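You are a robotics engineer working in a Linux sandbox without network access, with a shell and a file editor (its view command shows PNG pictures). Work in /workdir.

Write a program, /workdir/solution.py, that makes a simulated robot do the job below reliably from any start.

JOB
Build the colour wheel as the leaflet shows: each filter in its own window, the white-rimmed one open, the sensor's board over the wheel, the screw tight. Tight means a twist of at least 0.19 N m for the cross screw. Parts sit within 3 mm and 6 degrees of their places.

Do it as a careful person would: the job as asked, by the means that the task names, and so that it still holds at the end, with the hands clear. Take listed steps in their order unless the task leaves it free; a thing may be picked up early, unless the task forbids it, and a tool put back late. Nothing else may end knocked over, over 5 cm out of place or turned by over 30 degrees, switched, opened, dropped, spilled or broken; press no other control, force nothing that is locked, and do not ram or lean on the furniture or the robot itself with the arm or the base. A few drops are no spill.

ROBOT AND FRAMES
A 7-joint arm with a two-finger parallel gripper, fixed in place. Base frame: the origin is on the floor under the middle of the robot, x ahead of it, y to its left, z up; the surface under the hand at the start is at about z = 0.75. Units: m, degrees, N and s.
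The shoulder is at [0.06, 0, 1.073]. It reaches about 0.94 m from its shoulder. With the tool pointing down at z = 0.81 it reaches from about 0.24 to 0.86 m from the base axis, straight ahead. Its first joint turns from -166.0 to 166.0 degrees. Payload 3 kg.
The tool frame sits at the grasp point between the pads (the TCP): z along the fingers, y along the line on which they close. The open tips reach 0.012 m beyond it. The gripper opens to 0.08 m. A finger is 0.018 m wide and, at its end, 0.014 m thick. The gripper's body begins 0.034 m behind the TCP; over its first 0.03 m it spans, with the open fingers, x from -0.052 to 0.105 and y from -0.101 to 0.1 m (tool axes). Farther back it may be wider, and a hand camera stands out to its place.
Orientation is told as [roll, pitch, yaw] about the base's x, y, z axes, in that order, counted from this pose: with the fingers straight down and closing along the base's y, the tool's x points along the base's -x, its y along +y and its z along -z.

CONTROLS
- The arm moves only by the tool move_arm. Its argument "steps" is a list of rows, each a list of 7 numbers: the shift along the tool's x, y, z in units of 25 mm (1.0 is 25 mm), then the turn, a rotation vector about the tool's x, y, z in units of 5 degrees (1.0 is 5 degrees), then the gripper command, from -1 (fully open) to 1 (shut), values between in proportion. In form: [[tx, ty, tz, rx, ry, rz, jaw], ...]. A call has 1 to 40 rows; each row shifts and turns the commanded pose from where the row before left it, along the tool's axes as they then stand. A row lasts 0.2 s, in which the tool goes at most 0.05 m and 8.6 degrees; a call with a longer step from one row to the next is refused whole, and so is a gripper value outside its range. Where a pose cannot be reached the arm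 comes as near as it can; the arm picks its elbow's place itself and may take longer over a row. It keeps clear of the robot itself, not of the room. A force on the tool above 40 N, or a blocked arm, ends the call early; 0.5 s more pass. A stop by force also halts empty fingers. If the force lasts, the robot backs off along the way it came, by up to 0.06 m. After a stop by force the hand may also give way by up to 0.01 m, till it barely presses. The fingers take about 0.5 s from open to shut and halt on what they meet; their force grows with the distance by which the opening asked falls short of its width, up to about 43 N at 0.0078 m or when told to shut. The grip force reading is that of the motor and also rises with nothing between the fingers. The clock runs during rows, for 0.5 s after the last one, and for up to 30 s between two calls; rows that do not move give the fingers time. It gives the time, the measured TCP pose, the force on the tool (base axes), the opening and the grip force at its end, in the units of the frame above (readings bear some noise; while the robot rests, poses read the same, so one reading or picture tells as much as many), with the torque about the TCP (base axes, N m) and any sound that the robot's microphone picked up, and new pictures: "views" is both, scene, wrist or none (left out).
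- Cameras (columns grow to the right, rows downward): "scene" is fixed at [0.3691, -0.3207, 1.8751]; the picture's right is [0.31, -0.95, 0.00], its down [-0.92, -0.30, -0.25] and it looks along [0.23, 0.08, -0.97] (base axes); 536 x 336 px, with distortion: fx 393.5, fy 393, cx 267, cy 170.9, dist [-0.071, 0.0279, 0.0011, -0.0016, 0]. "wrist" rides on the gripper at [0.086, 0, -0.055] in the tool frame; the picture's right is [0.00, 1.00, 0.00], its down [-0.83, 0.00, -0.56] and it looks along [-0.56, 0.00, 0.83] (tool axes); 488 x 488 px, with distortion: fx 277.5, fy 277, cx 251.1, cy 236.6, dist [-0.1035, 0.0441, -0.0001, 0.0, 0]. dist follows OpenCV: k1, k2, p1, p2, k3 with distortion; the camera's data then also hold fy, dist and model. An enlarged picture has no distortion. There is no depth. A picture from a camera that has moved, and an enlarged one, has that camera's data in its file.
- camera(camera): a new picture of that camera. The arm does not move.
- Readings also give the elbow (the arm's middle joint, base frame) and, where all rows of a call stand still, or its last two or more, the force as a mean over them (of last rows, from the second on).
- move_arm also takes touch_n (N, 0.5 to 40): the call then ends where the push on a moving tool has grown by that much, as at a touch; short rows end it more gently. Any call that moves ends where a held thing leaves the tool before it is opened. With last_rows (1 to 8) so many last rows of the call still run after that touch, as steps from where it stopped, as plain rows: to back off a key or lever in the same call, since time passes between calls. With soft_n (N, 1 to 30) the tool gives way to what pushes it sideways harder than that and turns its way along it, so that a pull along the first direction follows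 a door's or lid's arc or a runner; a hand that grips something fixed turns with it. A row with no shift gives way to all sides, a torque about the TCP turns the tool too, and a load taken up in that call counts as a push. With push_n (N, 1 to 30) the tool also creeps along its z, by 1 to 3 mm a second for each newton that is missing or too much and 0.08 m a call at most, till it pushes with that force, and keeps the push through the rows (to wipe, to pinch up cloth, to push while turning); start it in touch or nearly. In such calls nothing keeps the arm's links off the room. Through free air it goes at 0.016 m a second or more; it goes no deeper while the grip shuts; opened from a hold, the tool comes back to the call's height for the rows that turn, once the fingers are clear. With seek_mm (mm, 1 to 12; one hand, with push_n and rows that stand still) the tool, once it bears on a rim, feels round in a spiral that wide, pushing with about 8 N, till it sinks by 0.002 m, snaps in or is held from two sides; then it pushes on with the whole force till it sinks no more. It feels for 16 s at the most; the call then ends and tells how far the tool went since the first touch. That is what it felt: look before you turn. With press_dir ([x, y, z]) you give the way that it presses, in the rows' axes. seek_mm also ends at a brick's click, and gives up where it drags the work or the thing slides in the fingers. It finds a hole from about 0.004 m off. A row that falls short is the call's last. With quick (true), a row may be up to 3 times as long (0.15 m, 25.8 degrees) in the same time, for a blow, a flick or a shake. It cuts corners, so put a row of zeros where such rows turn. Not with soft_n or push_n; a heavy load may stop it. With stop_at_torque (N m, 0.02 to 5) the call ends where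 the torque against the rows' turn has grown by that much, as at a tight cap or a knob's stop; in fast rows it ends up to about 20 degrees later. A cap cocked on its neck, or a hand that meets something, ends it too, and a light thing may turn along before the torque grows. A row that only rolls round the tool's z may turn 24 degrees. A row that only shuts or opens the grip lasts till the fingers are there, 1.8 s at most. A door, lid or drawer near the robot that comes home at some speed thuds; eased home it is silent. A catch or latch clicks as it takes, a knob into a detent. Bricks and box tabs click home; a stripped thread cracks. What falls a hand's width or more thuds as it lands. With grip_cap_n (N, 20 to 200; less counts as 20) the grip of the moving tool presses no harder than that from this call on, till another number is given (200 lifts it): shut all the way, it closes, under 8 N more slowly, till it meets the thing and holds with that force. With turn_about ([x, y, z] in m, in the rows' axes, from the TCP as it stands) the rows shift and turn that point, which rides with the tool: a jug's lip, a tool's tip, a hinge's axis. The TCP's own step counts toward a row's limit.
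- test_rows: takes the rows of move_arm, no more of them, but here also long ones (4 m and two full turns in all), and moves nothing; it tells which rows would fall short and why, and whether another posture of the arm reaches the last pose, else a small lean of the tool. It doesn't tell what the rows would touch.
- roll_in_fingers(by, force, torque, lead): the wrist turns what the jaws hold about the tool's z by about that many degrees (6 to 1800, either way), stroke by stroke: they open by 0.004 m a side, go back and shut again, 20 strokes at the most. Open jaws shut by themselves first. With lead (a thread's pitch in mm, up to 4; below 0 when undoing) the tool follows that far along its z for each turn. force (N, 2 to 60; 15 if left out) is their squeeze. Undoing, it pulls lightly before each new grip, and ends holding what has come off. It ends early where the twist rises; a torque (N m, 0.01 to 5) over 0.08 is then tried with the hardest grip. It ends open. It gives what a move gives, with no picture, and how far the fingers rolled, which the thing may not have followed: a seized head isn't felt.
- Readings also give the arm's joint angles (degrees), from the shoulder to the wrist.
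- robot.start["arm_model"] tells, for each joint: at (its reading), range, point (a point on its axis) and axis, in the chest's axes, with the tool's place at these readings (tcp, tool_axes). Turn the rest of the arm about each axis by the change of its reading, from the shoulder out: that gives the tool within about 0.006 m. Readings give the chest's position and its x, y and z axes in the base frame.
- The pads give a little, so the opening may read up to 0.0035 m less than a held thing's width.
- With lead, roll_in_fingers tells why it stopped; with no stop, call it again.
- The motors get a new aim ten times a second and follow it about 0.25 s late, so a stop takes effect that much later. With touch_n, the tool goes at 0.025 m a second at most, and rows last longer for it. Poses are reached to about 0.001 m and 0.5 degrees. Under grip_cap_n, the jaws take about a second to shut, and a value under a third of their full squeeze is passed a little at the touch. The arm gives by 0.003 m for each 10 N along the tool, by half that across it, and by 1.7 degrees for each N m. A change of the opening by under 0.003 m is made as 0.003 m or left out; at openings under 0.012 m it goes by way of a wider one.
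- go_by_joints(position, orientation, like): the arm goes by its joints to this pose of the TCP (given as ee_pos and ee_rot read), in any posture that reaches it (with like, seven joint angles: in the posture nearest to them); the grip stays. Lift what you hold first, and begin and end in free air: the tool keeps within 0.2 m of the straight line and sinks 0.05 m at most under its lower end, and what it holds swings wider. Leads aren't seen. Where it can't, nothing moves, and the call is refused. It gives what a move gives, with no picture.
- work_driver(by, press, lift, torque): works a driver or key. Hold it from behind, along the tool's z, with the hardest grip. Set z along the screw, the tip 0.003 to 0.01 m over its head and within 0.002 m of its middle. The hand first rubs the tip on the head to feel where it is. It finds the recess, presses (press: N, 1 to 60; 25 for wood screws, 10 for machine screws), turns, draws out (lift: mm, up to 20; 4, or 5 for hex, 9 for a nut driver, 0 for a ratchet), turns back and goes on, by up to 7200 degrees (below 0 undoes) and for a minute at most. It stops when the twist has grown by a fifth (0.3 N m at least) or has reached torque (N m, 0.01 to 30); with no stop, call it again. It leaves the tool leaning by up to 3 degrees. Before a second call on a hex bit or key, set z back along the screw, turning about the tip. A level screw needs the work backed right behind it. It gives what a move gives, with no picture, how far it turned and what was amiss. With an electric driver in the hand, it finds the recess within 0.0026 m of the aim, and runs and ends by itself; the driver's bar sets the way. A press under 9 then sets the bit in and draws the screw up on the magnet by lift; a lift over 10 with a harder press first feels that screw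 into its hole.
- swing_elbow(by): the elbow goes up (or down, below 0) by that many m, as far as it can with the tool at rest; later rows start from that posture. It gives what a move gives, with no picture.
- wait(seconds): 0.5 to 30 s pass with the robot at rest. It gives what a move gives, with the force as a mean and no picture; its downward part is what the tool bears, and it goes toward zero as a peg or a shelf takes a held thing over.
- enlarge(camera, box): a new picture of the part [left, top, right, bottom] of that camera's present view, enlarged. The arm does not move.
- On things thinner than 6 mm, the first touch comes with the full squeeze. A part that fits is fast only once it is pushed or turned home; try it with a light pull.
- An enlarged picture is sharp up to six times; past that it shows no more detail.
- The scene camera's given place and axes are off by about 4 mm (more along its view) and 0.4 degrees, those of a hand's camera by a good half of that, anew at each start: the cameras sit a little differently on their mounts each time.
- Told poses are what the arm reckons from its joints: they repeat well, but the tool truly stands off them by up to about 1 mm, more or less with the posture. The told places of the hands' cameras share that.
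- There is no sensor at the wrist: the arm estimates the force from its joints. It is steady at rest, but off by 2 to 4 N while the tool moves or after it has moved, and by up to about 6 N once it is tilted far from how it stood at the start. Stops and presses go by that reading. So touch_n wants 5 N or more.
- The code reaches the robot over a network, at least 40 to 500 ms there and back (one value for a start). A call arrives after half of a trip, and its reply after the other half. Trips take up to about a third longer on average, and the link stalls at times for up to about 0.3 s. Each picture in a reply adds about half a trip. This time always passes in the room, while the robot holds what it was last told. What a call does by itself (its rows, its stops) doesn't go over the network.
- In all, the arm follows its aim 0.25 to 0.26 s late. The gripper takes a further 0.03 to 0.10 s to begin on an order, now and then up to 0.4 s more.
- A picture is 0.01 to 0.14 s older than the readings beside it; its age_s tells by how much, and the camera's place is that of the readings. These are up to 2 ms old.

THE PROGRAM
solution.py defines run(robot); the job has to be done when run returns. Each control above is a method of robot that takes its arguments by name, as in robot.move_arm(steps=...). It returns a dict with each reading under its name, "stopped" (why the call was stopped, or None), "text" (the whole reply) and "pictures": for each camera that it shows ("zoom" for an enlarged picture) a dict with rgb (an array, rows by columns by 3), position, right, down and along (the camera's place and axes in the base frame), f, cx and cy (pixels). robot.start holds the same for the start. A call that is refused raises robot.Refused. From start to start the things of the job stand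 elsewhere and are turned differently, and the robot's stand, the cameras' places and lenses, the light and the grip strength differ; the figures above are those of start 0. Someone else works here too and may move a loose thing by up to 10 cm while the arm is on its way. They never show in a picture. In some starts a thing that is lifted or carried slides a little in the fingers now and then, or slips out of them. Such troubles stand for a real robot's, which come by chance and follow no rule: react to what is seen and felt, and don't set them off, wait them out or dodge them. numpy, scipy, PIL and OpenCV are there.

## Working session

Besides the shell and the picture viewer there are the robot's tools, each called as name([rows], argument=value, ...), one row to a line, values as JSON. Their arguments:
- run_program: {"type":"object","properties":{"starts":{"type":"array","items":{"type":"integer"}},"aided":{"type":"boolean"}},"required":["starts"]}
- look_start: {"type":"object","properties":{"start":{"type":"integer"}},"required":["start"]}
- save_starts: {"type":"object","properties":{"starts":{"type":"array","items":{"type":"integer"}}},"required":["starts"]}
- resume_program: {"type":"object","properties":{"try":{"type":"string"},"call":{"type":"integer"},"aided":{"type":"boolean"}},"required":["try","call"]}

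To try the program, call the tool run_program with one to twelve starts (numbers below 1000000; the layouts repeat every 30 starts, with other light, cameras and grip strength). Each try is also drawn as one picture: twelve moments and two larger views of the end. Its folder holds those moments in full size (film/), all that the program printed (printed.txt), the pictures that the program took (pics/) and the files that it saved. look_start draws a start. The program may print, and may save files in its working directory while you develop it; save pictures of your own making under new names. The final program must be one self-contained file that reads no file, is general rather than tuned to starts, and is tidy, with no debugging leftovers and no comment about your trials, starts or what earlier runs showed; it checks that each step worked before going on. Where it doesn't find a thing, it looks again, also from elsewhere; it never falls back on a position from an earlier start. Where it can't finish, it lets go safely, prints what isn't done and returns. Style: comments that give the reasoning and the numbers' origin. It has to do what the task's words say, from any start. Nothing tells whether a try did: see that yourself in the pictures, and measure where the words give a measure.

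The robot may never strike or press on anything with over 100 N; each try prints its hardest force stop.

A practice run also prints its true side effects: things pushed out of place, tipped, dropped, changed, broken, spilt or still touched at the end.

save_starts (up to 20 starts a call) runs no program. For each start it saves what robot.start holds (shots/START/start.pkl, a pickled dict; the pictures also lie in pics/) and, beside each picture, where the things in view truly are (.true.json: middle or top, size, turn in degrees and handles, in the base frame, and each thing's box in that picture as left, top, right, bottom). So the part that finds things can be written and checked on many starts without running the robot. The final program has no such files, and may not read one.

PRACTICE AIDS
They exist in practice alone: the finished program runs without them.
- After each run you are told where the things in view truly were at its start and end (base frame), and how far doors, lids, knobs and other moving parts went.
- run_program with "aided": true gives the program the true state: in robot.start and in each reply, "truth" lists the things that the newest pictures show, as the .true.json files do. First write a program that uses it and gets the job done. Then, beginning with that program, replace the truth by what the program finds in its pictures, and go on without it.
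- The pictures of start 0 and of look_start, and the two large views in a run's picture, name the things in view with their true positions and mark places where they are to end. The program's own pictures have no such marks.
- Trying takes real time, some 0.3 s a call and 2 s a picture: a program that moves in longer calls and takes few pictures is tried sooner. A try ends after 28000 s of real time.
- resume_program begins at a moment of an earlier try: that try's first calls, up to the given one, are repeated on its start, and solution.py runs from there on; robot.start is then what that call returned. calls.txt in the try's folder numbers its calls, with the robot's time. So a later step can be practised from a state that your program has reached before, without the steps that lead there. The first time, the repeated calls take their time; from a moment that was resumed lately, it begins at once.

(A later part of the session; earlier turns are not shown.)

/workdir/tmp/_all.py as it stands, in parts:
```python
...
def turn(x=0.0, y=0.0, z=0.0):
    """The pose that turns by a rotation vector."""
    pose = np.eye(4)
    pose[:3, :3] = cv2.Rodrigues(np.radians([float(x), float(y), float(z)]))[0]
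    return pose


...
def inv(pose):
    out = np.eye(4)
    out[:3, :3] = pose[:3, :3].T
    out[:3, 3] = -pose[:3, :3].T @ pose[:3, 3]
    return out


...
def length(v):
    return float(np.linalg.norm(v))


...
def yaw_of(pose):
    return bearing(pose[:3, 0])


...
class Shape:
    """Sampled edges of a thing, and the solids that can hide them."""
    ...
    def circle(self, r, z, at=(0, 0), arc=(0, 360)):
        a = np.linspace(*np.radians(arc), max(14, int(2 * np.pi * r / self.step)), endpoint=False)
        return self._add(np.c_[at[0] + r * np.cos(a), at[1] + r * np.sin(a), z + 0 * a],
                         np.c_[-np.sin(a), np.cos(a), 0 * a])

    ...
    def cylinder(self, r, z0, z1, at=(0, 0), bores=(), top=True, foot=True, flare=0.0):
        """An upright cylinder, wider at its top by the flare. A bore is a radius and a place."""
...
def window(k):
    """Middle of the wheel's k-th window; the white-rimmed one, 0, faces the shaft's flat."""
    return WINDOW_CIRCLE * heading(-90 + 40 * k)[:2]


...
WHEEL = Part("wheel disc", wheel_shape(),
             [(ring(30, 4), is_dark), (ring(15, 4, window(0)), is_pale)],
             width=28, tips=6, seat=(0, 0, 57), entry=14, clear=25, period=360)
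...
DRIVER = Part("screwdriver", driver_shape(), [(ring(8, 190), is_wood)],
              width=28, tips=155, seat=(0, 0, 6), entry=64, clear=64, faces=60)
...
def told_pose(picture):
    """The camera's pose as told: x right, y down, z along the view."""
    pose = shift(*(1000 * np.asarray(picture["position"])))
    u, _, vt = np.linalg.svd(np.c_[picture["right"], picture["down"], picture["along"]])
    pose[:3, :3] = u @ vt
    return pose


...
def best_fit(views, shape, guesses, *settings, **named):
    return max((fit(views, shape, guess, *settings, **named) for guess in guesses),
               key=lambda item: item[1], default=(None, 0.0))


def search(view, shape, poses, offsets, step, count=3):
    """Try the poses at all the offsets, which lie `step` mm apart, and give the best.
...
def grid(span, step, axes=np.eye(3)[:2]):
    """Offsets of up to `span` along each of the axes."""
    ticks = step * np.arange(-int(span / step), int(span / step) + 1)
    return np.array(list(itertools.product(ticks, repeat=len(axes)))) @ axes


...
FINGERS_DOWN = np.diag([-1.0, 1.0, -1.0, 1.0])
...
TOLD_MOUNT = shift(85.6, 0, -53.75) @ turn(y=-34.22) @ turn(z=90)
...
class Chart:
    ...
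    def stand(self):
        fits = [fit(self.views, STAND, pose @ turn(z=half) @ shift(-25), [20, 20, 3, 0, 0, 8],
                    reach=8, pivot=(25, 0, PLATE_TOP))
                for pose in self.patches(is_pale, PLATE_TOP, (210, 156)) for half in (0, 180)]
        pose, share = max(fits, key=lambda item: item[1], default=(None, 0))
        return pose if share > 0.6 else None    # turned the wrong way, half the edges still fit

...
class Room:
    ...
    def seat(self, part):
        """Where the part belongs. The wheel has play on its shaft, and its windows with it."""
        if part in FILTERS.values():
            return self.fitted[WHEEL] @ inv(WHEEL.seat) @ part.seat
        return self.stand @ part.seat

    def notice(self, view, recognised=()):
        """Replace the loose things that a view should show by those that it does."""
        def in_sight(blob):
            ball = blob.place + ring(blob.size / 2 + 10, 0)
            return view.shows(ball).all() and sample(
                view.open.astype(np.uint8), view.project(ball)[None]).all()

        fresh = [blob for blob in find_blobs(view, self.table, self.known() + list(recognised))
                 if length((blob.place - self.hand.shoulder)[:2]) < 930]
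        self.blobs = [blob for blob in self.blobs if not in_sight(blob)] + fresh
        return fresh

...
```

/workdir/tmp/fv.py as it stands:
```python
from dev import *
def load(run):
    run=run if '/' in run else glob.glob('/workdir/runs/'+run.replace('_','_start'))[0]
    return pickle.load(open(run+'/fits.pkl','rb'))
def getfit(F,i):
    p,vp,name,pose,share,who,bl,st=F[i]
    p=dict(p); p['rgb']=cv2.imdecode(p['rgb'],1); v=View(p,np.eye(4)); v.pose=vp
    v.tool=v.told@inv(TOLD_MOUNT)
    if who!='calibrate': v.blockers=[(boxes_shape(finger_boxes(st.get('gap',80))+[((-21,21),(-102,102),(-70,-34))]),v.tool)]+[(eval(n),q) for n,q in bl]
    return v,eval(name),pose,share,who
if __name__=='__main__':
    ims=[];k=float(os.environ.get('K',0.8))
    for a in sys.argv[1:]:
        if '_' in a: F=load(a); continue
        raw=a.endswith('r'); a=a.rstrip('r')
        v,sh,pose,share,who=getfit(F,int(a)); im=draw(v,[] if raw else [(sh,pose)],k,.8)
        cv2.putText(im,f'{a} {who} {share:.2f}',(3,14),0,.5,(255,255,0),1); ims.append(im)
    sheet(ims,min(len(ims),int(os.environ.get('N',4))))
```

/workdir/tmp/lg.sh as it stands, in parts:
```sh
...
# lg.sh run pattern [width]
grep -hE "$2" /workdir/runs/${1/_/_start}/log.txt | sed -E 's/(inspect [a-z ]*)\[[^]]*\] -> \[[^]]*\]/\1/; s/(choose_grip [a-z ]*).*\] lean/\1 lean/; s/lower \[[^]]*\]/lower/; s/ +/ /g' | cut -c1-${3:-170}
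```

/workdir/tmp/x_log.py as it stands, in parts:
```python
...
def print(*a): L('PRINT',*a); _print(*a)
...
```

```bash
cd /workdir/tmp && python3 fv.py 027_3 93 94 95 95r; for s in 9 26; do echo == $s; awk '/>>> tighten/{p=1} p' ../runs/027_start$s/log.txt | sed -E 's/ +/ /g; s/stopped in row ([0-9]+): the force.*got/STOP\1/' | cut -c1-190 | grep -v "test \|File\|~~\|^ *r=\|^ *try\|steer" | head -52; done
```

```text
== 9
 817.2 c401 >>> tighten
 823.4 c402 move 22 (703.1 312.4 1074.3) (0.3 14.9 26.0) F (-0.6 -3.8 -0.1) gap 27.7 J 25 56 4 30 -2 110 1
 823.4 c403 fit#104 find_fixture BLOCK 1.00 [792.97 357.62 749.76 0.00 0.00 -53.62]
 823.4 c403 find_fixture tool block -> [792.97 357.62 749.76 0.00 0.00 -53.62]
 823.4 c403 choose_grip [792.97 357.62 755.76 0.00 0.00 -53.62] -> None
 823.4 c404 choose_grip [792.97 357.62 755.76 0.00 0.00 -53.62] ,,, -> GRIP [120, 10, 0, 0, 0, 0] twist -4.61 spare 17.27 clear 26.00
 829.0 c405 move 8 (668.5 375.3 1075.7) (0.1 14.9 31.7) F (0.7 -4.1 0.7) gap 27.7 J 30 56 4 28 -3 110 1
 829.0 c406 fit#105 find_fixture HOLDER 1.00 [671.10 380.58 751.57 0.00 0.00 135.30]
 829.0 c406 find_fixture screw holder -> [671.10 380.58 751.57 0.00 0.00 135.30]
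 829.0 c406 >>> draw_driver 
 834.1 c407 move 13 (793.3 355.7 966.8) (0.1 -10.0 66.5) F (0.2 -3.2 0.0) gap 38.6 J 19 57 11 49 -2 68 -41
 834.1 c408 fit#106 confirm DRIVER.shape 0.62 [792.97 357.62 755.76 0.39 0.73 -53.62]
 838.7 c409 move 3 {'touch_n': 12} (794.4 354.5 967.4) (0.8 -10.2 66.4) F (-1.0 -2.4 0.4) gap 38.6 J 19 58 11 47 -2 69 -42
 841.8 c410 move 11 {'touch_n': 12} (794.6 354.2 924.3) (0.8 -10.2 66.4) F (-1.2 -2.4 1.2) gap 38.6 J 19 59 11 51 -2 64 -42
 843.4 c411 move 2 (794.6 354.3 923.9) (0.4 -10.3 66.1) F (-0.6 -2.2 0.7) gap 27.2 J 19 59 11 52 -2 63 -42
 846.7 c412 move 12 (794.6 354.1 1000.5) (0.5 -10.4 66.1) F (-0.6 -2.0 -2.8) gap 27.2 J 19 57 11 44 -2 72 -41
 846.7 c414 fit#107 measure_held DRIVER.shape 0.92 [794.25 355.53 831.00 -0.41 0.12 -53.55]
 846.7 c414 measure_held screwdriver -> None [-29.10 -1.37 -166.36 -11.44 6.10 -119.35] gap 27.20
 846.7 c414 >>> stow_driver 271.91
 852.0 c415 move 12 (669.7 379.1 949.8) (0.7 -10.7 31.9) F (-0.5 -2.1 -0.2) gap 27.2 J 28 32 5 95 -3 43 1
 852.0 c417 fit#108 measure_held DRIVER.shape 0.94 [669.77 381.36 783.25 0.93 0.27 -87.77]
 852.0 c417 measure_held screwdriver -> None [-28.80 -1.21 -163.43 -10.48 5.73 -119.43] gap 27.20
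 855.8 c418 move 5 {'touch_n': 12} (671.3 380.2 937.5) (0.5 -10.0 31.4) F (1.2 -3.1 -0.7) gap 27.2 J 28 33 5 94 -3 43 2
 857.9 c419 move 12 {'touch_n': 8} (672.0 380.4 934.0) (0.4 -9.9 31.4) F (0.0 -2.7 -0.4) gap 27.2 STOP5 J 28 34 5 94 -3 43 2
 857.9 c419 lower [671.11 381.15 916.95 -46.55 164.02 4.39] -> 16.50
 859.0 c420 move 1 (672.2 380.2 937.0) (0.4 -10.0 31.4) F (-0.1 -1.2 -1.5) gap 27.2 J 28 33 5 94 -3 43 2
 860.6 c421 move 3 {'touch_n': 12} (669.3 378.5 937.1) (0.0 -9.7 32.0) F (0.0 -2.9 -2.1) gap 27.2 J 28 33 4 95 -4 43 2
 862.6 c422 move 12 {'touch_n': 8} (669.8 378.8 933.8) (0.0 -9.7 32.0) F (-1.0 -2.1 1.8) gap 27.2 STOP5 J 28 33 4 94 -4 43 2
 862.6 c422 lower [668.99 379.82 916.95 -46.55 164.02 4.39] -> 16.30
 863.9 c423 move 1 (669.8 378.6 937.4) (0.0 -9.7 32.0) F (0.8 -2.3 -2.3) gap 27.2 J 28 33 4 94 -4 43 2
 865.4 c424 move 3 {'touch_n': 12} (673.4 381.3 937.3) (0.2 -10.4 31.4) F (-1.4 -1.3 -0.9) gap 27.2 J 28 33 4 94 -3 42 2
 867.5 c425 move 12 {'touch_n': 8} (673.5 381.5 934.0) (0.2 -10.3 31.4) F (0.2 -1.9 0.2) gap 27.2 STOP6 J 28 34 4 94 -3 42 2
 867.5 c425 lower [673.23 382.47 916.95 -46.55 164.02 4.39] -> 16.50
 868.6 c426 move 1 (673.4 381.5 936.7) (0.2 -10.4 31.4) F (-0.9 -2.0 -2.6) gap 27.2 J 28 34 4 94 -3 42 2
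 870.3 c427 move 4 {'touch_n': 12} (667.5 377.8 936.8) (0.4 -9.9 31.4) F (0.6 -2.6 -1.5) gap 27.2 J 28 32 5 95 -3 42 2
 872.3 c428 move 12 {'touch_n': 8} (667.7 377.8 933.8) (0.4 -9.9 31.4) F (-0.2 -3.7 -0.1) gap 27.2 STOP5 J 28 33 5 95 -3 42 2
 872.3 c428 lower [666.87 378.49 916.95 -46.55 164.02 4.39] -> 16.30
 873.5 c429 move 1 (667.3 377.8 936.6) (0.4 -9.9 31.4) F (-0.5 -5.1 -1.4) gap 27.2 J 28 32 5 95 -3 42 2
 875.2 c430 move 4 {'touch_n': 12} (675.5 382.3 936.7) (0.0 -9.7 32.0) F (-0.9 -4.1 -0.9) gap 27.2 J 28 34 5 92 -4 44 2
 876.8 c431 move 3 {'touch_n': 12} (675.4 383.1 937.7) (0.0 -9.7 32.0) F (0.2 -4.4 -2.3) gap 27.2 J 28 34 5 92 -4 44 2
 878.3 c432 move 3 {'touch_n': 12} (675.5 383.1 937.5) (0.4 -9.9 31.9) F (1.3 -3.5 -2.1) gap 27.2 J 28 34 5 93 -3 44 2
 880.4 c433 move 12 {'touch_n': 8} (675.8 383.4 933.7) (0.4 -9.9 31.9) F (-0.4 -2.1 0.4) gap 27.2 STOP6 J 28 34 5 92 -3 43 2
 880.4 c433 lower [675.35 383.80 916.95 -46.55 164.02 4.39] -> 16.20
 881.5 c434 move 1 (675.5 382.7 937.2) (0.4 -9.9 31.9) F (-1.0 -2.4 -0.6) gap 27.2 J 28 34 5 93 -3 44 2
 883.5 c435 move 5 {'touch_n': 12} (666.0 375.4 937.4) (0.4 -9.9 31.4) F (0.8 -2.2 -1.1) gap 27.2 J 28 32 5 96 -3 42 2
 885.0 c436 move 3 {'touch_n': 12} (666.0 375.4 937.3) (0.4 -9.9 31.4) F (0.8 -2.2 -1.1) gap 27.2 J 28 32 5 96 -3 42 2
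 886.5 c437 move 3 {'touch_n': 12} (664.6 376.4 937.1) (0.4 -9.9 31.4) F (0.5 -3.5 -1.2) gap 27.2 J 28 32 5 96 -3 42 2
 888.1 c438 move 3 {'touch_n': 12} (664.8 376.4 937.7) (0.1 -9.8 31.8) F (0.4 -2.5 -1.8) gap 27.2 J 28 32 5 96 -4 42 2
 890.3 c439 move 13 {'touch_n': 8} (665.2 376.7 933.8) (0.1 -9.8 31.8) F (0.1 -2.2 -0.1) gap 27.2 STOP7 J 28 32 5 96 -4 42 2
 890.3 c439 lower [664.75 377.17 916.95 -46.55 164.02 4.39] -> 16.30
 891.5 c440 move 1 (665.0 376.4 937.0) (0.1 -9.8 31.8) F (0.5 -3.2 -1.6) gap 27.2 J 28 32 5 96 -4 42 2
 893.5 c441 move 5 {'touch_n': 12} (677.9 383.6 937.5) (0.1 -9.8 31.8) F (-0.8 -2.9 0.4) gap 27.2 J 28 35 5 92 -4 44 2
== 26
 679.0 c388 >>> tighten
 684.2 c389 move 21 (750.1 180.0 1075.3) (0.0 14.7 14.3) F (1.2 0.5 0.4) gap 26.7 J 15 52 -0 36 0 107 0
 684.2 c390 fit#96 find_fixture BLOCK 0.93 [946.19 232.79 750.72 0.00 0.00 -20.69]
 684.2 c390 find_fixture tool block -> [946.19 232.79 750.72 0.00 0.00 -20.69]
 684.2 c390 choose_grip [946.19 232.79 756.72 0.00 0.00 -20.69] -> None
 684.2 c391 choose_grip [946.19 232.79 756.72 0.00 0.00 -20.69] ,,, -> GRIP [60, 52, 0, 0, 0, 0] twist -20.35 spare 10.35 clear 26.00
 688.4 c392 move 8 (730.2 248.7 1074.9) (0.0 14.8 20.6) F (1.8 1.3 1.6) gap 26.7 J 20 55 1 31 -1 109 0
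 688.4 c393 fit#97 find_fixture HOLDER 0.88 [781.96 270.84 751.98 0.00 0.00 134.87]
 688.4 c393 find_fixture screw holder -> [781.96 270.84 751.98 0.00 0.00 134.87]
 688.4 c393 >>> draw_driver 
 692.8 c394 move 17 (944.7 230.6 968.6) (-0.1 -52.0 39.4) F (2.6 0.9 0.3) gap 38.7 J 2 68 24 48 16 22 -49
 692.8 c395 fit#98 confirm DRIVER.shape 0.77 [946.19 232.79 756.72 -0.75 -2.80 -20.68]
 696.8 c396 move 4 {'touch_n': 12} (937.6 234.1 969.3) (-3.6 -53.3 42.2) F (2.5 2.8 -1.9) gap 38.7 J 1 65 26 55 16 16 -52
 699.8 c397 move 12 {'touch_n': 12} (937.6 233.8 924.6) (-4.3 -53.0 42.7) F (0.8 3.2 0.1) gap 38.7 J 1 70 26 52 16 14 -54
 701.0 c398 move 2 (937.7 233.6 924.8) (-4.2 -53.0 42.7) F (1.3 3.2 0.0) gap 27.3 J 1 70 26 52 16 15 -54
 704.0 c399 move 12 (936.9 234.0 1000.8) (-4.3 -53.0 42.7) F (2.8 0.7 -0.8) gap 27.3 J 1 62 24 56 16 18 -49
 704.0 c401 fit#99 measure_held DRIVER.shape 0.77 [941.19 231.99 831.23 -1.70 -0.82 -20.74]
 704.0 c401 measure_held screwdriver -> None [-133.80 2.81 -104.20 -27.38 49.11 -55.81] gap 27.30
 704.0 c401 >>> stow_driver -39.43
 708.2 c402 move 14 (777.8 268.2 949.4) (-1.6 -53.8 22.1) F (3.6 2.3 -0.7) gap 27.3 J 12 40 16 105 27 -20 -33
 708.2 c404 fit#100 measure_held DRIVER.shape 0.83 [782.38 270.20 779.23 0.07 -0.37 -39.16]
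 708.2 c404 measure_held screwdriver -> None [-133.25 2.53 -105.07 -27.30 48.78 -55.82] gap 27.30
 710.6 c405 move 4 {'touch_n': 12} (777.6 268.3 940.6) (-1.6 -53.7 21.7) F (2.0 0.9 0.7) gap 27.3 J 13 41 15 104 28 -21 -32
 712.6 c406 move 12 {'touch_n': 8} (777.6 267.5 934.6) (-1.6 -53.7 21.7) F (1.1 1.5 1.2) gap 27.3 STOP7 J 12 41 16 104 27 -21 -32
 712.6 c406 lower [777.17 268.85 920.63 -23.13 124.73 10.57] -> 13.92
 713.6 c407 move 2 (777.6 267.7 940.5) (-1.6 -53.7 21.7) F (4.6 0.5 -2.2) gap 27.3 J 13 41 15 104 27 -21 -32
 714.8 c408 move 3 {'touch_n': 12} (775.8 267.8 940.8) (-1.3 -53.3 21.9) F (2.4 1.3 -1.1) gap 27.3 J 12 40 16 105 27 -20 -32
 716.0 c409 move 3 {'touch_n': 12} (775.8 266.9 940.4) (-1.3 -53.3 21.9) F (2.1 2.4 -1.8) gap 27.3 J 12 40 16 105 27 -20 -32
 718.0 c410 move 12 {'touch_n': 8} (775.7 267.0 934.6) (-1.3 -53.2 21.9) F (1.5 0.4 1.4) gap 27.3 STOP7 J 12 41 16 105 26 -21 -32
 718.0 c410 lower [774.84 267.96 920.63 -23.13 124.73 10.57] -> 13.92
 719.0 c411 move 2 (776.0 267.0 940.2) (-1.3 -53.3 21.9) F (3.8 1.6 -1.6) gap 27.3 J 12 40 16 105 26 -20 -32
 720.1 c412 move 3 {'touch_n': 12} (779.9 269.3 940.3) (-1.6 -53.7 21.7) F (1.9 3.3 -1.2) gap 27.3 J 13 41 14 104 27 -20 -32
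 722.2 c413 move 12 {'touch_n': 8} (780.0 268.8 934.8) (-1.6 -53.7 21.7) F (2.4 1.8 0.6) gap 27.3 STOP7 J 13 42 15 104 27 -21 -32
 722.2 c413 lower [779.51 269.73 920.63 -23.13 124.73 10.57] -> 14.12
 723.2 c414 move 2 (780.3 269.2 940.1) (-1.6 -53.7 21.7) F (2.8 3.1 -1.2) gap 27.3 J 13 41 14 104 27 -20 -32
 724.6 c415 move 4 {'touch_n': 12} (773.1 266.8 940.1) (-0.8 -53.9 21.0) F (2.3 2.3 -0.6) gap 27.3 J 11 40 16 106 26 -22 -31
 725.8 c416 move 3 {'touch_n': 12} (773.2 266.3 940.2) (-1.1 -53.4 21.7) F (3.2 1.9 -2.6) gap 27.3 J 12 40 16 106 26 -21 -31
 727.7 c417 move 12 {'touch_n': 8} (773.2 266.4 934.7) (-1.1 -53.4 21.7) F (2.5 1.3 -0.4) gap 27.3 STOP7 J 11 41 16 106 26 -21 -31
 727.7 c417 lower [772.50 267.07 920.63 -23.13 124.73 10.57] -> 14.02
 728.7 c418 move 2 (773.4 266.3 940.1) (-1.1 -53.3 21.6) F (1.3 3.4 -1.7) gap 27.3 J 12 40 16 106 26 -21 -31
 730.1 c419 move 4 {'touch_n': 12} (782.3 269.7 940.5) (-1.1 -53.4 21.7) F (2.4 1.1 0.9) gap 27.3 J 13 41 14 103 26 -19 -31
 732.2 c420 move 12 {'touch_n': 8} (782.7 269.3 934.6) (-1.3 -53.3 21.8) F (3.2 1.9 0.9) gap 27.3 STOP7 J 13 42 14 103 26 -20 -31
 732.2 c420 lower [781.85 270.62 920.63 -23.13 124.73 10.57] -> 13.92
 733.2 c421 move 2 (782.6 269.4 940.6) (-1.1 -53.3 21.7) F (1.6 3.1 -0.4) gap 27.3 J 13 41 14 103 26 -19 -31
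 734.8 c422 move 5 {'touch_n': 12} (770.2 266.0 940.5) (-1.2 -53.5 21.2) F (0.9 1.1 -0.7) gap 27.3 J 12 40 15 106 26 -21 -31
 736.0 c423 move 3 {'touch_n': 12} (771.3 265.4 940.2) (-1.2 -53.4 21.7) F (2.2 2.4 -1.9) gap 27.3 J 12 40 16 106 25 -21 -31
 738.0 c424 move 12 {'touch_n': 8} (770.8 265.4 934.6) (-1.3 -53.7 21.6) F (3.1 2.8 -0.1) gap 27.3 STOP7 J 11 40 16 106 25 -22 -30
 738.0 c424 lower [770.16 266.18 920.63 -23.13 124.73 10.57] -> 13.92
 739.0 c425 move 2 (770.8 265.5 940.1) (-1.3 -53.7 21.7) F (2.4 3.2 -1.8) gap 27.3 J 11 40 16 107 25 -22 -30
 740.6 c426 move 5 {'touch_n': 12} (784.9 270.9 940.3) (-1.3 -53.7 21.7) F (1.7 1.1 -2.3) gap 27.3 J 14 42 14 103 26 -20 -31
 742.4 c427 move 12 {'touch_n': 8} (785.2 270.4 934.6) (-1.3 -53.8 21.7) F (0.5 0.9 2.6) gap 27.3 STOP6 J 13 42 14 102 25 -20 -30
 742.4 c427 lower [784.18 271.51 920.63 -23.13 124.73 10.57] -> 13.92
```

View /workdir/tmp/a.png

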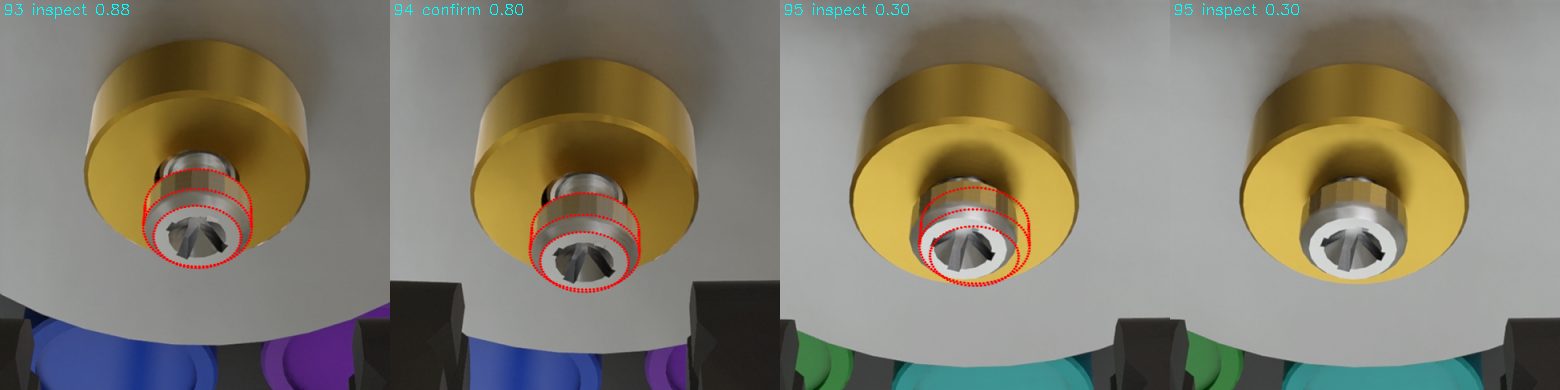

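```bash
cd /workdir/tmp && cat > t_err.py <<'EOF'
from fv import *
LAY=pickle.load(open('lay.pkl','rb'))
for run in sys.argv[1:]:
    s=int(run.split('_')[1]); F=load(run); T=LAY[s%30][2]; out={}
    for i in range(len(F)):
        p,vp,name,pose,share,who,bl,st=F[i]
        if who in('recognise','confirm') and share>.6:
            d=min((pose[:3,3]-t[:3,3] for t in T.values()),key=length)
            if length(d)<12:
                tool=told_pose(p)@inv(TOLD_MOUNT); yaw=yaw_of(tool@FINGERS_DOWN)
                out.setdefault(who,[]).append(turn(z=-yaw)[:3,:3]@d)
    print(run,[l.split('->')[1].strip() for l in open(glob.glob('/workdir/runs/'+run.replace('_','_start'))[0]+'/log.txt') if 'calibrate ->' in l])
    for k,v in out.items(): print('   ',k,len(v),np.mean(v,0),np.std(v,0))
EOF
python3 t_err.py 027_3 027_9 027_12 027_26 027_29 027_7 025_52 025_42
```

```text
027_3 ['0.99 [2.75 1.54 1.40 -0.00 0.17 -0.25]']
    recognise 12 [ 0.25  2.15 -0.19] [0.83 0.32 1.42]
    confirm 11 [0.59 0.8  0.26] [0.32 0.85 0.32]
027_9 ['1.00 [-2.71 3.44 -1.37 0.00 0.21 -0.31]']
    recognise 13 [-1.66  3.88 -0.4 ] [0.79 0.43 1.16]
    confirm 12 [-0.36  0.85 -0.35] [0.77 0.36 0.22]
027_12 ['0.99 [-0.55 1.24 3.09 0.00 0.19 -0.28]']
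    recognise 11 [0.99 1.87 0.31] [0.29 0.46 1.13]
    confirm 11 [ 0.95 -0.8   0.73] [0.48 0.41 0.21]
027_26 ['0.95 [2.39 1.13 0.22 -0.00 -0.09 0.14]']
    recognise 12 [ 0.68 -1.39 -0.03] [0.76 0.41 1.23]
    confirm 12 [0.15 0.77 0.15] [0.72 0.35 0.47]
027_29 ['0.96 [1.12 0.19 0.32 0.00 -0.05 0.08]']
    recognise 14 [ 0.2  -1.48 -0.17] [0.55 1.13 1.38]
    confirm 14 [ 0.34 -0.62  0.02] [1.2  0.39 0.21]
027_7 ['0.99 [0.67 -0.28 2.75 0.00 0.01 -0.02]']
    recognise 11 [-0.2  -0.28 -0.11] [0.38 0.36 1.17]
    confirm 11 [ 0.55  0.67 -0.07] [0.41 0.44 0.14]
025_52 ['0.99 [-1.99 1.29 -5.96 0.00 -0.21 0.31]']
    recognise 15 [ 0.43 -2.15  0.03] [1.27 0.46 1.18]
    confirm 15 [-0.56 -0.32  0.75] [1.6  0.78 0.29]
025_42 ['1.00 [-2.19 2.96 4.25 -0.00 -0.03 0.05]']
    recognise 16 [1.47 0.47 0.62] [0.48 0.22 1.18]
    confirm 11 [0.77 0.68 0.32] [0.37 0.39 0.2 ]
```

```bash
cd /workdir/tmp && for s in 12 7; do echo == $s; awk '/>>> tighten/{p=1} p' ../runs/027_start$s/log.txt | sed -E 's/ +/ /g; s/stopped in row ([0-9]+): the force.*got/STOP\1/; s/ J [-0-9 ]*$//' | cut -c1-230 | grep -v "test \|File\|~~\|^ *r=\|^ *try\|steer\|^ *self\|^ *job\|^ *L(" | tail -n 32; done
```

```text
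== 12
 603.7 c350 fit#90 measure_held DRIVER.shape 0.92 [696.96 -356.55 779.93 0.45 0.41 -89.26]
 603.7 c350 measure_held screwdriver -> None [-17.60 -0.05 -167.51 -3.17 5.63 -59.97] gap 27.30
 605.9 c351 move 4 {'touch_n': 12} (695.6 -357.9 939.6) (-0.1 -6.0 -29.2) F (-0.2 1.3 0.8) gap 27.3
 608.7 c352 move 13 {'touch_n': 8} (695.4 -358.1 926.5) (-0.1 -6.0 -29.2) F (-2.0 1.1 2.8) gap 27.3 STOP11
 608.7 c352 lower [696.53 -358.16 919.43 44.10 168.35 -2.48] -> 6.92
 610.3 c353 move 5 (687.7 -353.2 926.1) (-0.2 -9.2 -29.6) F (1.0 1.2 0.8) gap 27.3
 611.5 c354 move 2 (687.7 -353.2 926.1) (-0.2 -9.2 -29.6) F (1.0 1.0 1.0) gap 38.1
 613.4 c355 move 7 (686.9 -353.4 974.1) (-0.2 -9.2 -29.6) F (2.7 0.7 1.1) gap 38.1
 613.4 c356 choose_grip [696.84 -358.62 758.00 0.88 -3.21 -89.37] ,,, -> GRIP [120, 0] twist 15.00 spare 93.62 clear 26.00
 613.4 c356 >>> draw_driver 
 616.5 c357 move 12 (688.4 -353.4 969.2) (-2.6 -1.7 30.7) F (1.1 0.6 3.2) gap 38.1
 616.5 c358 fit#91 confirm DRIVER.shape 0.63 [696.84 -358.62 758.00 1.21 -5.34 -89.35]
 620.6 c359 move 4 {'touch_n': 12} (683.6 -351.0 969.8) (-4.3 -2.3 30.7) F (1.8 -0.2 1.9) gap 38.1
 623.6 c360 move 12 {'touch_n': 12} (683.0 -350.6 924.7) (-4.3 -2.3 30.7) F (2.9 2.4 1.6) gap 38.1
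 624.8 c361 move 2 (683.0 -350.6 924.8) (-4.3 -2.3 30.7) F (3.0 2.3 1.8) gap 27.3
 626.4 c362 move 5 (682.1 -350.1 944.8) (-4.3 -2.3 30.7) F (1.0 2.5 -0.2) gap 27.3
 626.4 c364 fit#92 measure_held DRIVER.shape 0.91 [695.41 -357.53 778.14 0.83 -5.01 -89.37]
 626.4 c364 measure_held screwdriver -> None [0.19 0.06 -167.26 -0.37 0.31 -120.02] gap 27.30
 626.4 c364 >>> drive
 631.0 c365 move 16 (625.7 -150.9 1020.5) (0.2 0.2 30.1) F (-0.3 0.6 0.1) gap 27.3
 631.0 c367 fit#93 measure_held DRIVER.shape 0.91 [625.86 -150.93 852.85 -0.68 0.51 -89.98]
 631.0 c367 measure_held screwdriver -> None [0.02 0.06 -167.43 -0.50 0.40 -120.02] gap 27.30
 633.1 c368 move 4 {'touch_n': 12} (625.5 -150.6 1010.2) (-0.2 -0.1 30.1) F (0.9 0.3 0.1) gap 27.3
 691.5 c369 work 0 {'by': 3600, 'press': 10, 'lift': 4, 'torque': 0.3} (638.8 -143.5 993.8) (-1.1 -1.9 -90.8) F (1.9 -0.6 1.4) gap 27.3 turned: 456.0 | stopped: the bit has found no recess
 692.9 c370 move 4 (637.9 -143.2 1009.0) (-1.7 -1.6 -90.8) F (-0.2 1.3 -0.9) gap 27.3
 697.5 c371 move 20 (626.6 -150.5 1020.6) (0.2 0.1 30.0) F (0.6 1.0 1.6) gap 27.3
 697.5 c373 fit#94 measure_held DRIVER.shape 0.29 [627.66 -149.98 853.70 -0.74 0.75 -90.02]
 697.5 c373 Traceback (most recent call last):
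 raise Trouble("it does not sit in the fingers as it was gripped")
<run_path>.Trouble: it does not sit in the fingers as it was gripped

 697.5 c373 END cpu 70.68
== 7
 895.4 c452 move 3 {'touch_n': 12} (691.7 -362.6 938.7) (0.1 -0.9 30.8) F (-1.9 -0.7 1.4) gap 28.5
 896.7 c453 move 3 {'touch_n': 12} (691.6 -361.2 938.3) (0.1 -0.9 30.8) F (-1.5 -0.7 1.3) gap 28.5
 898.9 c454 move 12 {'touch_n': 8} (692.2 -361.4 931.8) (0.1 -1.0 30.8) F (-1.4 -0.4 3.6) gap 28.5 STOP8
 898.9 c454 lower [692.46 -361.21 918.66 -47.61 172.76 0.43] -> 13.05
 899.9 c455 move 2 (691.8 -361.5 938.3) (0.1 -0.9 30.8) F (-1.8 -2.2 0.9) gap 28.5
 901.1 c456 move 3 {'touch_n': 12} (689.9 -362.8 938.7) (-0.1 -0.5 30.8) F (-0.8 -2.1 0.0) gap 28.5
 903.4 c457 move 12 {'touch_n': 8} (690.6 -363.2 931.9) (-0.1 -0.5 30.8) F (-0.7 -2.6 0.6) gap 28.5 STOP8
 903.4 c457 lower [690.30 -362.47 918.66 -47.61 172.76 0.43] -> 13.15
 904.4 c458 move 2 (689.7 -362.5 938.1) (-0.1 -0.4 30.8) F (-0.4 -1.2 -1.0) gap 28.5
 905.7 c459 move 3 {'touch_n': 12} (692.6 -360.0 938.4) (0.1 -0.9 30.8) F (-0.8 -1.5 -1.5) gap 28.5
 906.9 c460 move 3 {'touch_n': 12} (693.6 -360.6 938.3) (0.1 -0.9 30.8) F (-1.7 -0.7 -1.4) gap 28.5
 909.8 c461 move 12 {'touch_n': 8} (694.3 -360.8 923.8) (0.1 -0.9 30.8) F (-0.9 -0.8 0.8) gap 28.3 STOP11
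 909.8 c461 lower [694.61 -359.94 918.66 -47.61 172.76 0.43] -> 5.05
 911.4 c462 move 5 (686.3 -356.6 923.7) (-2.6 -2.5 30.9) F (-2.2 -2.4 1.6) gap 28.3
 912.9 c463 move 2 (686.3 -356.6 923.7) (-2.6 -2.5 30.9) F (-2.2 -2.0 1.4) gap 38.2
 914.9 c464 move 7 (686.9 -357.0 974.9) (-2.6 -2.4 30.9) F (-1.9 -1.0 0.7) gap 38.2
 914.9 c464 >>> draw_driver 
 918.4 c465 move 14 (685.5 -356.5 970.3) (0.1 -24.8 -29.6) F (-2.1 -3.0 2.5) gap 38.2
 918.4 c466 fit#110 confirm DRIVER.shape 0.86 [694.51 -360.14 758.00 -3.77 -2.95 30.43]
 922.5 c467 move 4 {'touch_n': 12} (681.6 -352.1 970.6) (-0.8 -26.6 -29.2) F (0.7 -2.1 2.3) gap 38.2
 925.4 c468 move 11 {'touch_n': 12} (681.9 -352.0 926.0) (-0.8 -26.6 -29.2) F (-2.1 -1.3 3.3) gap 38.2
 926.6 c469 move 2 (681.9 -351.9 926.2) (-0.8 -26.6 -29.1) F (-2.1 -1.4 3.6) gap 28.3
 928.3 c470 move 5 (680.9 -351.5 946.6) (-0.8 -26.6 -29.2) F (-1.9 1.0 2.8) gap 28.3
 928.3 c472 fit#111 measure_held DRIVER.shape 0.90 [693.06 -359.92 778.45 -3.85 -2.88 30.33]
 928.3 c472 measure_held screwdriver -> None [-61.88 0.15 -157.03 11.48 19.83 59.10] gap 28.30
 928.3 c472 >>> stow_driver 70.45
 930.8 c473 move 13 (719.7 -383.1 1003.4) (-1.1 -23.6 -14.7) F (-0.8 -1.1 1.8) gap 0.0 stopped in row 5: the held thing left the tool; the commanded pose is now the measured one
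 930.8 c473 Traceback (most recent call last):
 raise Trouble("the hand did not get where it was to go")
<run_path>.Trouble: the hand did not get where it was to go

 930.8 c473 END cpu 93.54
```

```bash
cd /workdir/tmp && python3 fv.py 027_12 93 94 94r; awk '/>>> drive/{p=1} p' ../runs/027_start7/log.txt | sed -E 's/ +/ /g; s/stopped in row ([0-9]+): the force.*got/STOP\1/; s/ J [-0-9 ]*$//' | cut -c1-230 | grep -v "test \|steer" | head -24; grep -h "work" ../runs/027_start29/log.txt | cut -c1-250; grep "inspect cross" ../runs/027_start12/log.txt | sed 's/.*->//'; python3 - <<'EOF'
import cv2,glob
fs=sorted(glob.glob('/workdir/runs/027_start7/film/*')); print([f.split('/')[-1] for f in fs])
EOF
```

```text
 784.4 c430 >>> drive
 789.5 c431 move 17 (625.5 -153.2 1020.0) (0.0 0.0 30.1) F (-1.4 -1.0 0.5) gap 27.2
 789.5 c433 fit#107 measure_held DRIVER.shape 0.90 [625.30 -150.74 852.08 0.49 0.79 29.68]
 789.5 c433 measure_held screwdriver -> None [0.48 2.14 -168.07 0.73 0.56 -0.40] gap 27.20
 792.1 c434 move 4 {'touch_n': 12} (624.9 -152.6 1010.1) (0.0 0.0 30.1) F (-1.3 -0.6 1.1) gap 27.2
 793.4 c435 move 3 {'touch_n': 12} (624.9 -152.6 1010.1) (0.0 0.0 30.1) F (-1.3 -0.6 1.2) gap 27.2
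 794.6 c436 move 3 {'touch_n': 12} (623.4 -153.1 1010.1) (0.0 0.0 30.1) F (-1.9 -0.2 1.5) gap 27.2
 795.9 c437 move 3 {'touch_n': 12} (624.3 -152.9 1010.4) (0.0 0.0 30.1) F (-2.0 -0.5 1.3) gap 27.2
 861.1 c438 work 0 {'by': 3600, 'press': 10, 'lift': 4, 'torque': 0.3} (623.6 -150.8 1005.9) (-0.6 0.0 -95.3) F (-1.1 -1.5 -0.7) gap 27.2 turned: 676.0
 862.5 c439 move 4 (623.3 -150.4 1021.0) (-0.6 0.0 -95.2) F (-0.7 -0.1 1.6) gap 27.2
 867.2 c440 move 20 (625.0 -152.0 1021.3) (-0.2 0.2 29.8) F (-1.4 -2.1 -1.2) gap 27.2
 867.2 c442 fit#108 measure_held DRIVER.shape 0.89 [624.42 -150.76 853.70 0.11 0.95 29.38]
 867.2 c442 measure_held screwdriver -> None [-0.01 1.52 -167.75 0.53 0.68 -0.40] gap 27.20
 870.0 c443 move 5 {'touch_n': 12} (625.0 -151.9 1010.4) (-0.1 0.2 30.3) F (0.0 -0.3 0.6) gap 27.2
 883.5 c444 work 0 {'by': 3600, 'press': 10, 'lift': 4, 'torque': 0.3} (625.1 -149.7 1000.3) (-0.1 -0.4 -44.3) F (-0.2 -1.1 1.5) gap 28.5 turned: 0.0 | stopped: the twist has grown
 885.0 c445 move 4 (624.5 -150.2 1014.8) (-0.2 -0.5 -44.2) F (-2.7 -0.5 0.5) gap 28.5
 885.0 c445 drive -> None
 885.0 c445 >>> stow_driver 30.42
 889.1 c446 move 17 (691.2 -362.2 948.0) (-0.5 -0.6 30.4) F (-1.2 -1.6 -0.3) gap 28.5
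 889.1 c448 fit#109 measure_held DRIVER.shape 0.93 [694.00 -362.53 780.18 -0.70 0.08 29.93]
 889.1 c448 measure_held screwdriver -> None [-0.15 -0.30 -167.67 -0.06 0.84 -0.40] gap 28.50
 891.6 c449 move 4 {'touch_n': 12} (691.0 -362.2 939.1) (0.1 -0.9 30.8) F (-1.7 -0.5 0.8) gap 28.5
 892.9 c450 move 3 {'touch_n': 12} (691.0 -362.1 939.1) (0.1 -0.9 30.8) F (-1.7 -0.5 0.8) gap 28.5
 894.2 c451 move 3 {'touch_n': 12} (691.7 -362.6 938.7) (0.1 -0.9 30.8) F (-1.9 -0.6 1.4) gap 28.5
1411.7 c626     work 0 {'by': 3600, 'press': 10, 'lift': 4, 'torque': 0.3} (546.7 405.6 1000.8) (0.1 0.1 -32.9) F (2.8 0.6 -0.4) gap 29.1 turned: 922.0 | stopped: the twist has grown J 35 18 5 104 -2 57 74
1433.8 c632     work 0 {'by': 3600, 'press': 10, 'lift': 4, 'torque': 0.3} (547.3 408.9 1000.3) (-0.3 -0.1 50.5) F (2.0 1.8 -1.1) gap 29.7 turned: 0.0 | stopped: the twist has grown J 27 19 15 104 -6 57 -7
 [627.38 -149.52 825.47 0.37 0.11 -100.02] off [-0.81 1.24 -0.43 0.25 0.08 -10.25]
 [625.61 -150.36 823.08 -0.34 -0.03 -14.79] off [0.03 -0.53 -2.82 -0.33 -0.51 74.98]
 [627.06 -151.05 821.14 -0.01 -0.33 -14.91] off [0.74 0.91 -4.75 0.15 -0.49 74.87]
['00_0s.png', '01_25s.png', '02_71s.png', '03_101s.png', '04_148s.png', '05_188s.png', '06_265s.png', '07_336s.png', '08_464s.png', '09_572s.png', '10_861s.png', '11_931s.png']
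```

View /workdir/tmp/a.png

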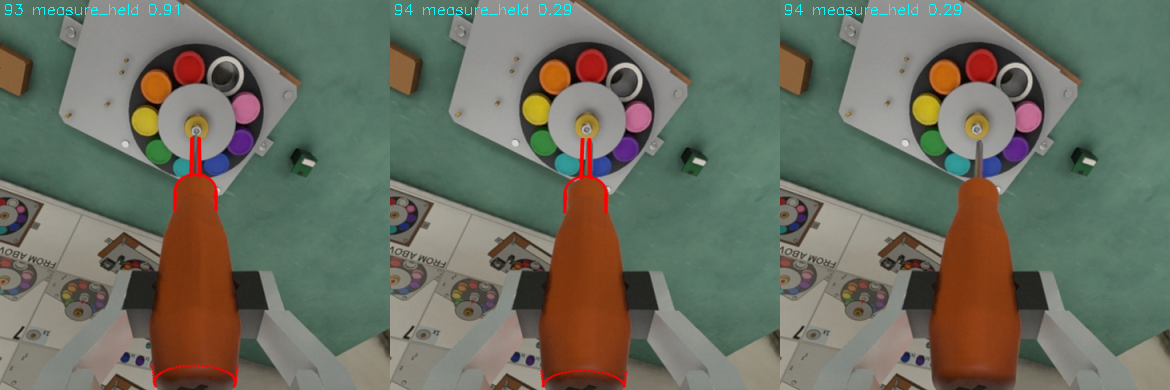

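View /workdir/runs/027_start7/film.png

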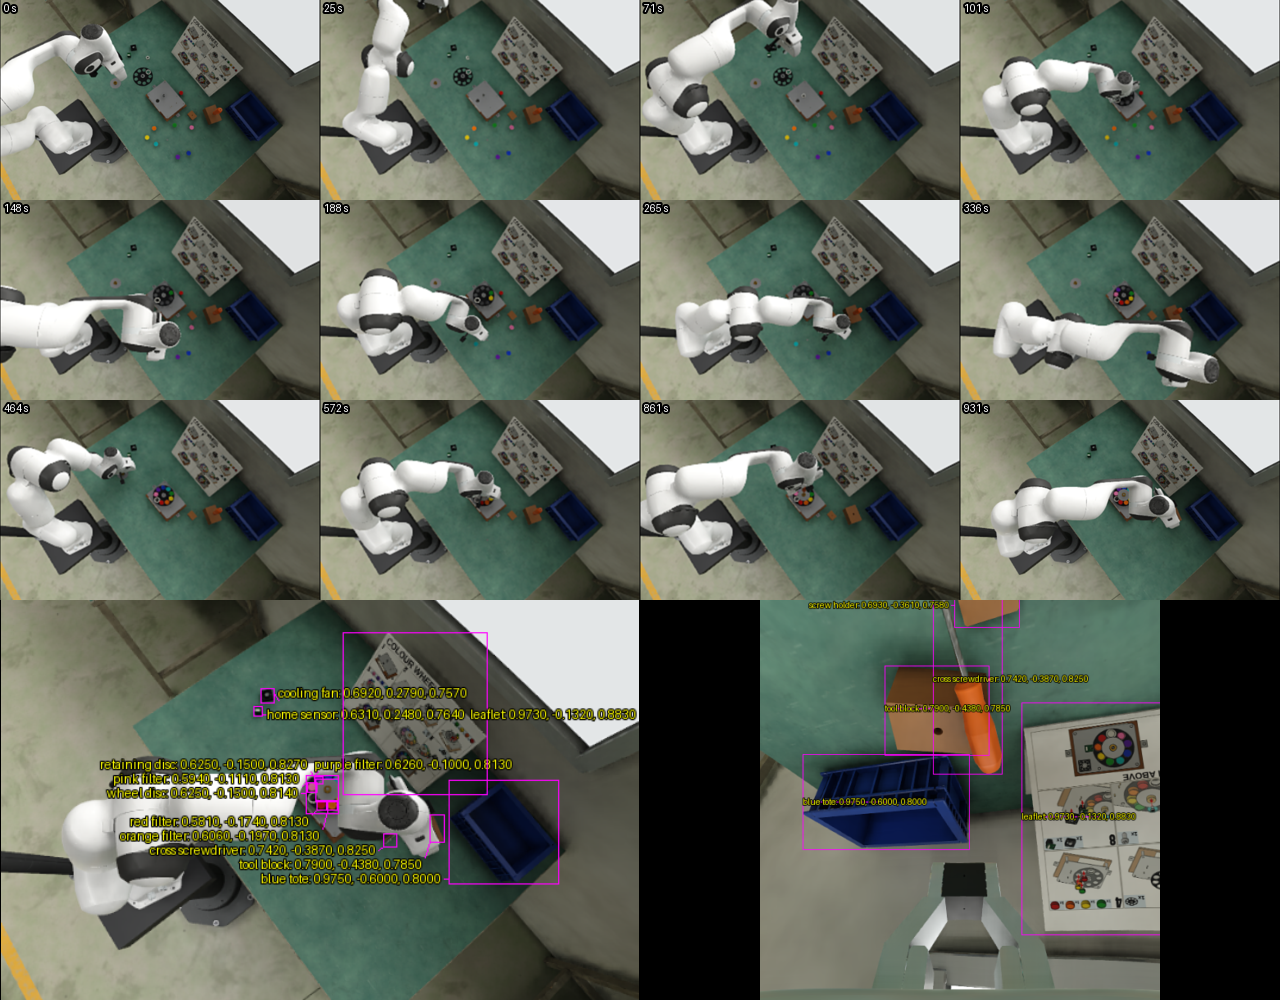

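```bash
cd /workdir; ls runs/025_start52 | head -20 | tr '\n' ' '; for r in 027_start3 027_start7 027_start12 027_start29 025_start52; do echo; echo $r stand $(grep "measure_base STAND" runs/$r/log.txt | tail -1 | awk '{print $NF}'); grep -E "(inspect|measure_base) WHEEL" runs/$r/log.txt | awk '{printf "%s ",$NF}'; done; cd tmp; cat > t_wyaw.py <<'EOF'
from fv import *
for run in sys.argv[1:]:
    F=load(run); stand=[f[3] for f in F if f[2]=='STAND'][-1]; on=False
    for i,f in enumerate(F):
        on|=f[2]=='DISC.shape' and f[5]=='inspect'
        if on and (f[5]=='measure_base' or f[2] in('DRIVER.shape',)):
            v=getfit(F,i)[0]; v.blockers=v.blockers[:1]+[(DRIVER.shape,f[3])]*(f[2]=='DRIVER.shape')
            sh=Shape(1.5).circle(17.05,4.1,window(0))
            for k in range(1,9): sh.cylinder(14,4,13.5,window(k))
            ps=[stand@WHEEL.seat@turn(z=a) for a in range(-20,21,2)]
            g=search(v,sh,ps,grid(4,1),1); p,s=best_fit([v],sh,g,[2,2,1,0,0,3])
            if s>.5: print(run,i,f[5],f[2],'c%d'%f[7]['call'],'%.2f'%s,'%.1f'%yaw_of(inv(stand)@p))
EOF
echo; python3 t_wyaw.py 027_3 027_7 027_12 027_29 025_52
```

```text
calls.txt film film.png fits.pkl log.txt pics printed.txt solution.py state_120.pkl state_142.pkl state_166.pkl state_190.pkl state_21.pkl state_249.pkl state_275.pkl state_304.pkl state_347.pkl state_369.pkl state_385.pkl state_394.pkl 
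027_start3 stand -89.86]
-89.96] -89.85] -89.88] -89.97] -90.51] -91.57] -92.27] -91.99] -93.74] 
027_start7 stand -90.07]
-90.25] -90.18] -90.58] -91.26] -93.62] -94.02] -94.80] -94.58] -94.61] 
027_start12 stand -89.77]
-91.80] -91.88] -91.31] -91.53] -91.71] -91.97] -91.63] -91.50] -92.65] 
027_start29 stand -45.15]
-45.03] -45.03] -42.82] -42.90] -42.94] -41.85] -41.61] -41.15] -44.57] 
025_start52 stand -90.34]
-93.08] -92.99] -92.80] -91.92] -91.94] -91.99] -93.51] -93.82] -93.68] 
027_3 90 measure_base STAND c361 0.71 -3.9
027_7 94 measure_base STAND c372 0.71 -4.8
027_7 106 measure_held DRIVER.shape c429 1.00 -11.4
027_7 107 measure_held DRIVER.shape c432 0.74 -11.7
027_7 108 measure_held DRIVER.shape c441 0.75 -11.7
027_7 109 measure_held DRIVER.shape c447 0.99 -11.7
027_12 80 measure_base STAND c307 0.66 -2.7
027_12 92 measure_held DRIVER.shape c363 0.99 -1.7
027_12 93 measure_held DRIVER.shape c366 0.73 -2.7
027_12 94 measure_held DRIVER.shape c372 0.73 -14.5
027_29 128 measure_base STAND c574 0.71 0.8
027_29 130 measure_base STAND c585 0.70 0.8
027_29 138 measure_held DRIVER.shape c620 1.00 0.5
027_29 139 measure_held DRIVER.shape c623 0.74 0.8
027_29 140 measure_held DRIVER.shape c629 0.73 0.8
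027_29 141 measure_held DRIVER.shape c635 1.00 0.6
027_29 146 measure_base STAND c657 0.92 0.9
027_29 152 measure_base STAND c682 0.63 0.6
025_52 89 measure_base STAND c362 0.67 -2.8
025_52 101 measure_held DRIVER.shape c418 1.00 -2.1
025_52 102 measure_held DRIVER.shape c421 0.73 -2.8
025_52 103 measure_held DRIVER.shape c427 0.73 -2.8
025_52 104 measure_held DRIVER.shape c433 0.73 -2.8
025_52 105 measure_held DRIVER.shape c442 1.00 -2.1
025_52 113 measure_base STAND c484 0.91 -2.8
025_52 119 measure_base STAND c510 0.56 -3.0
```

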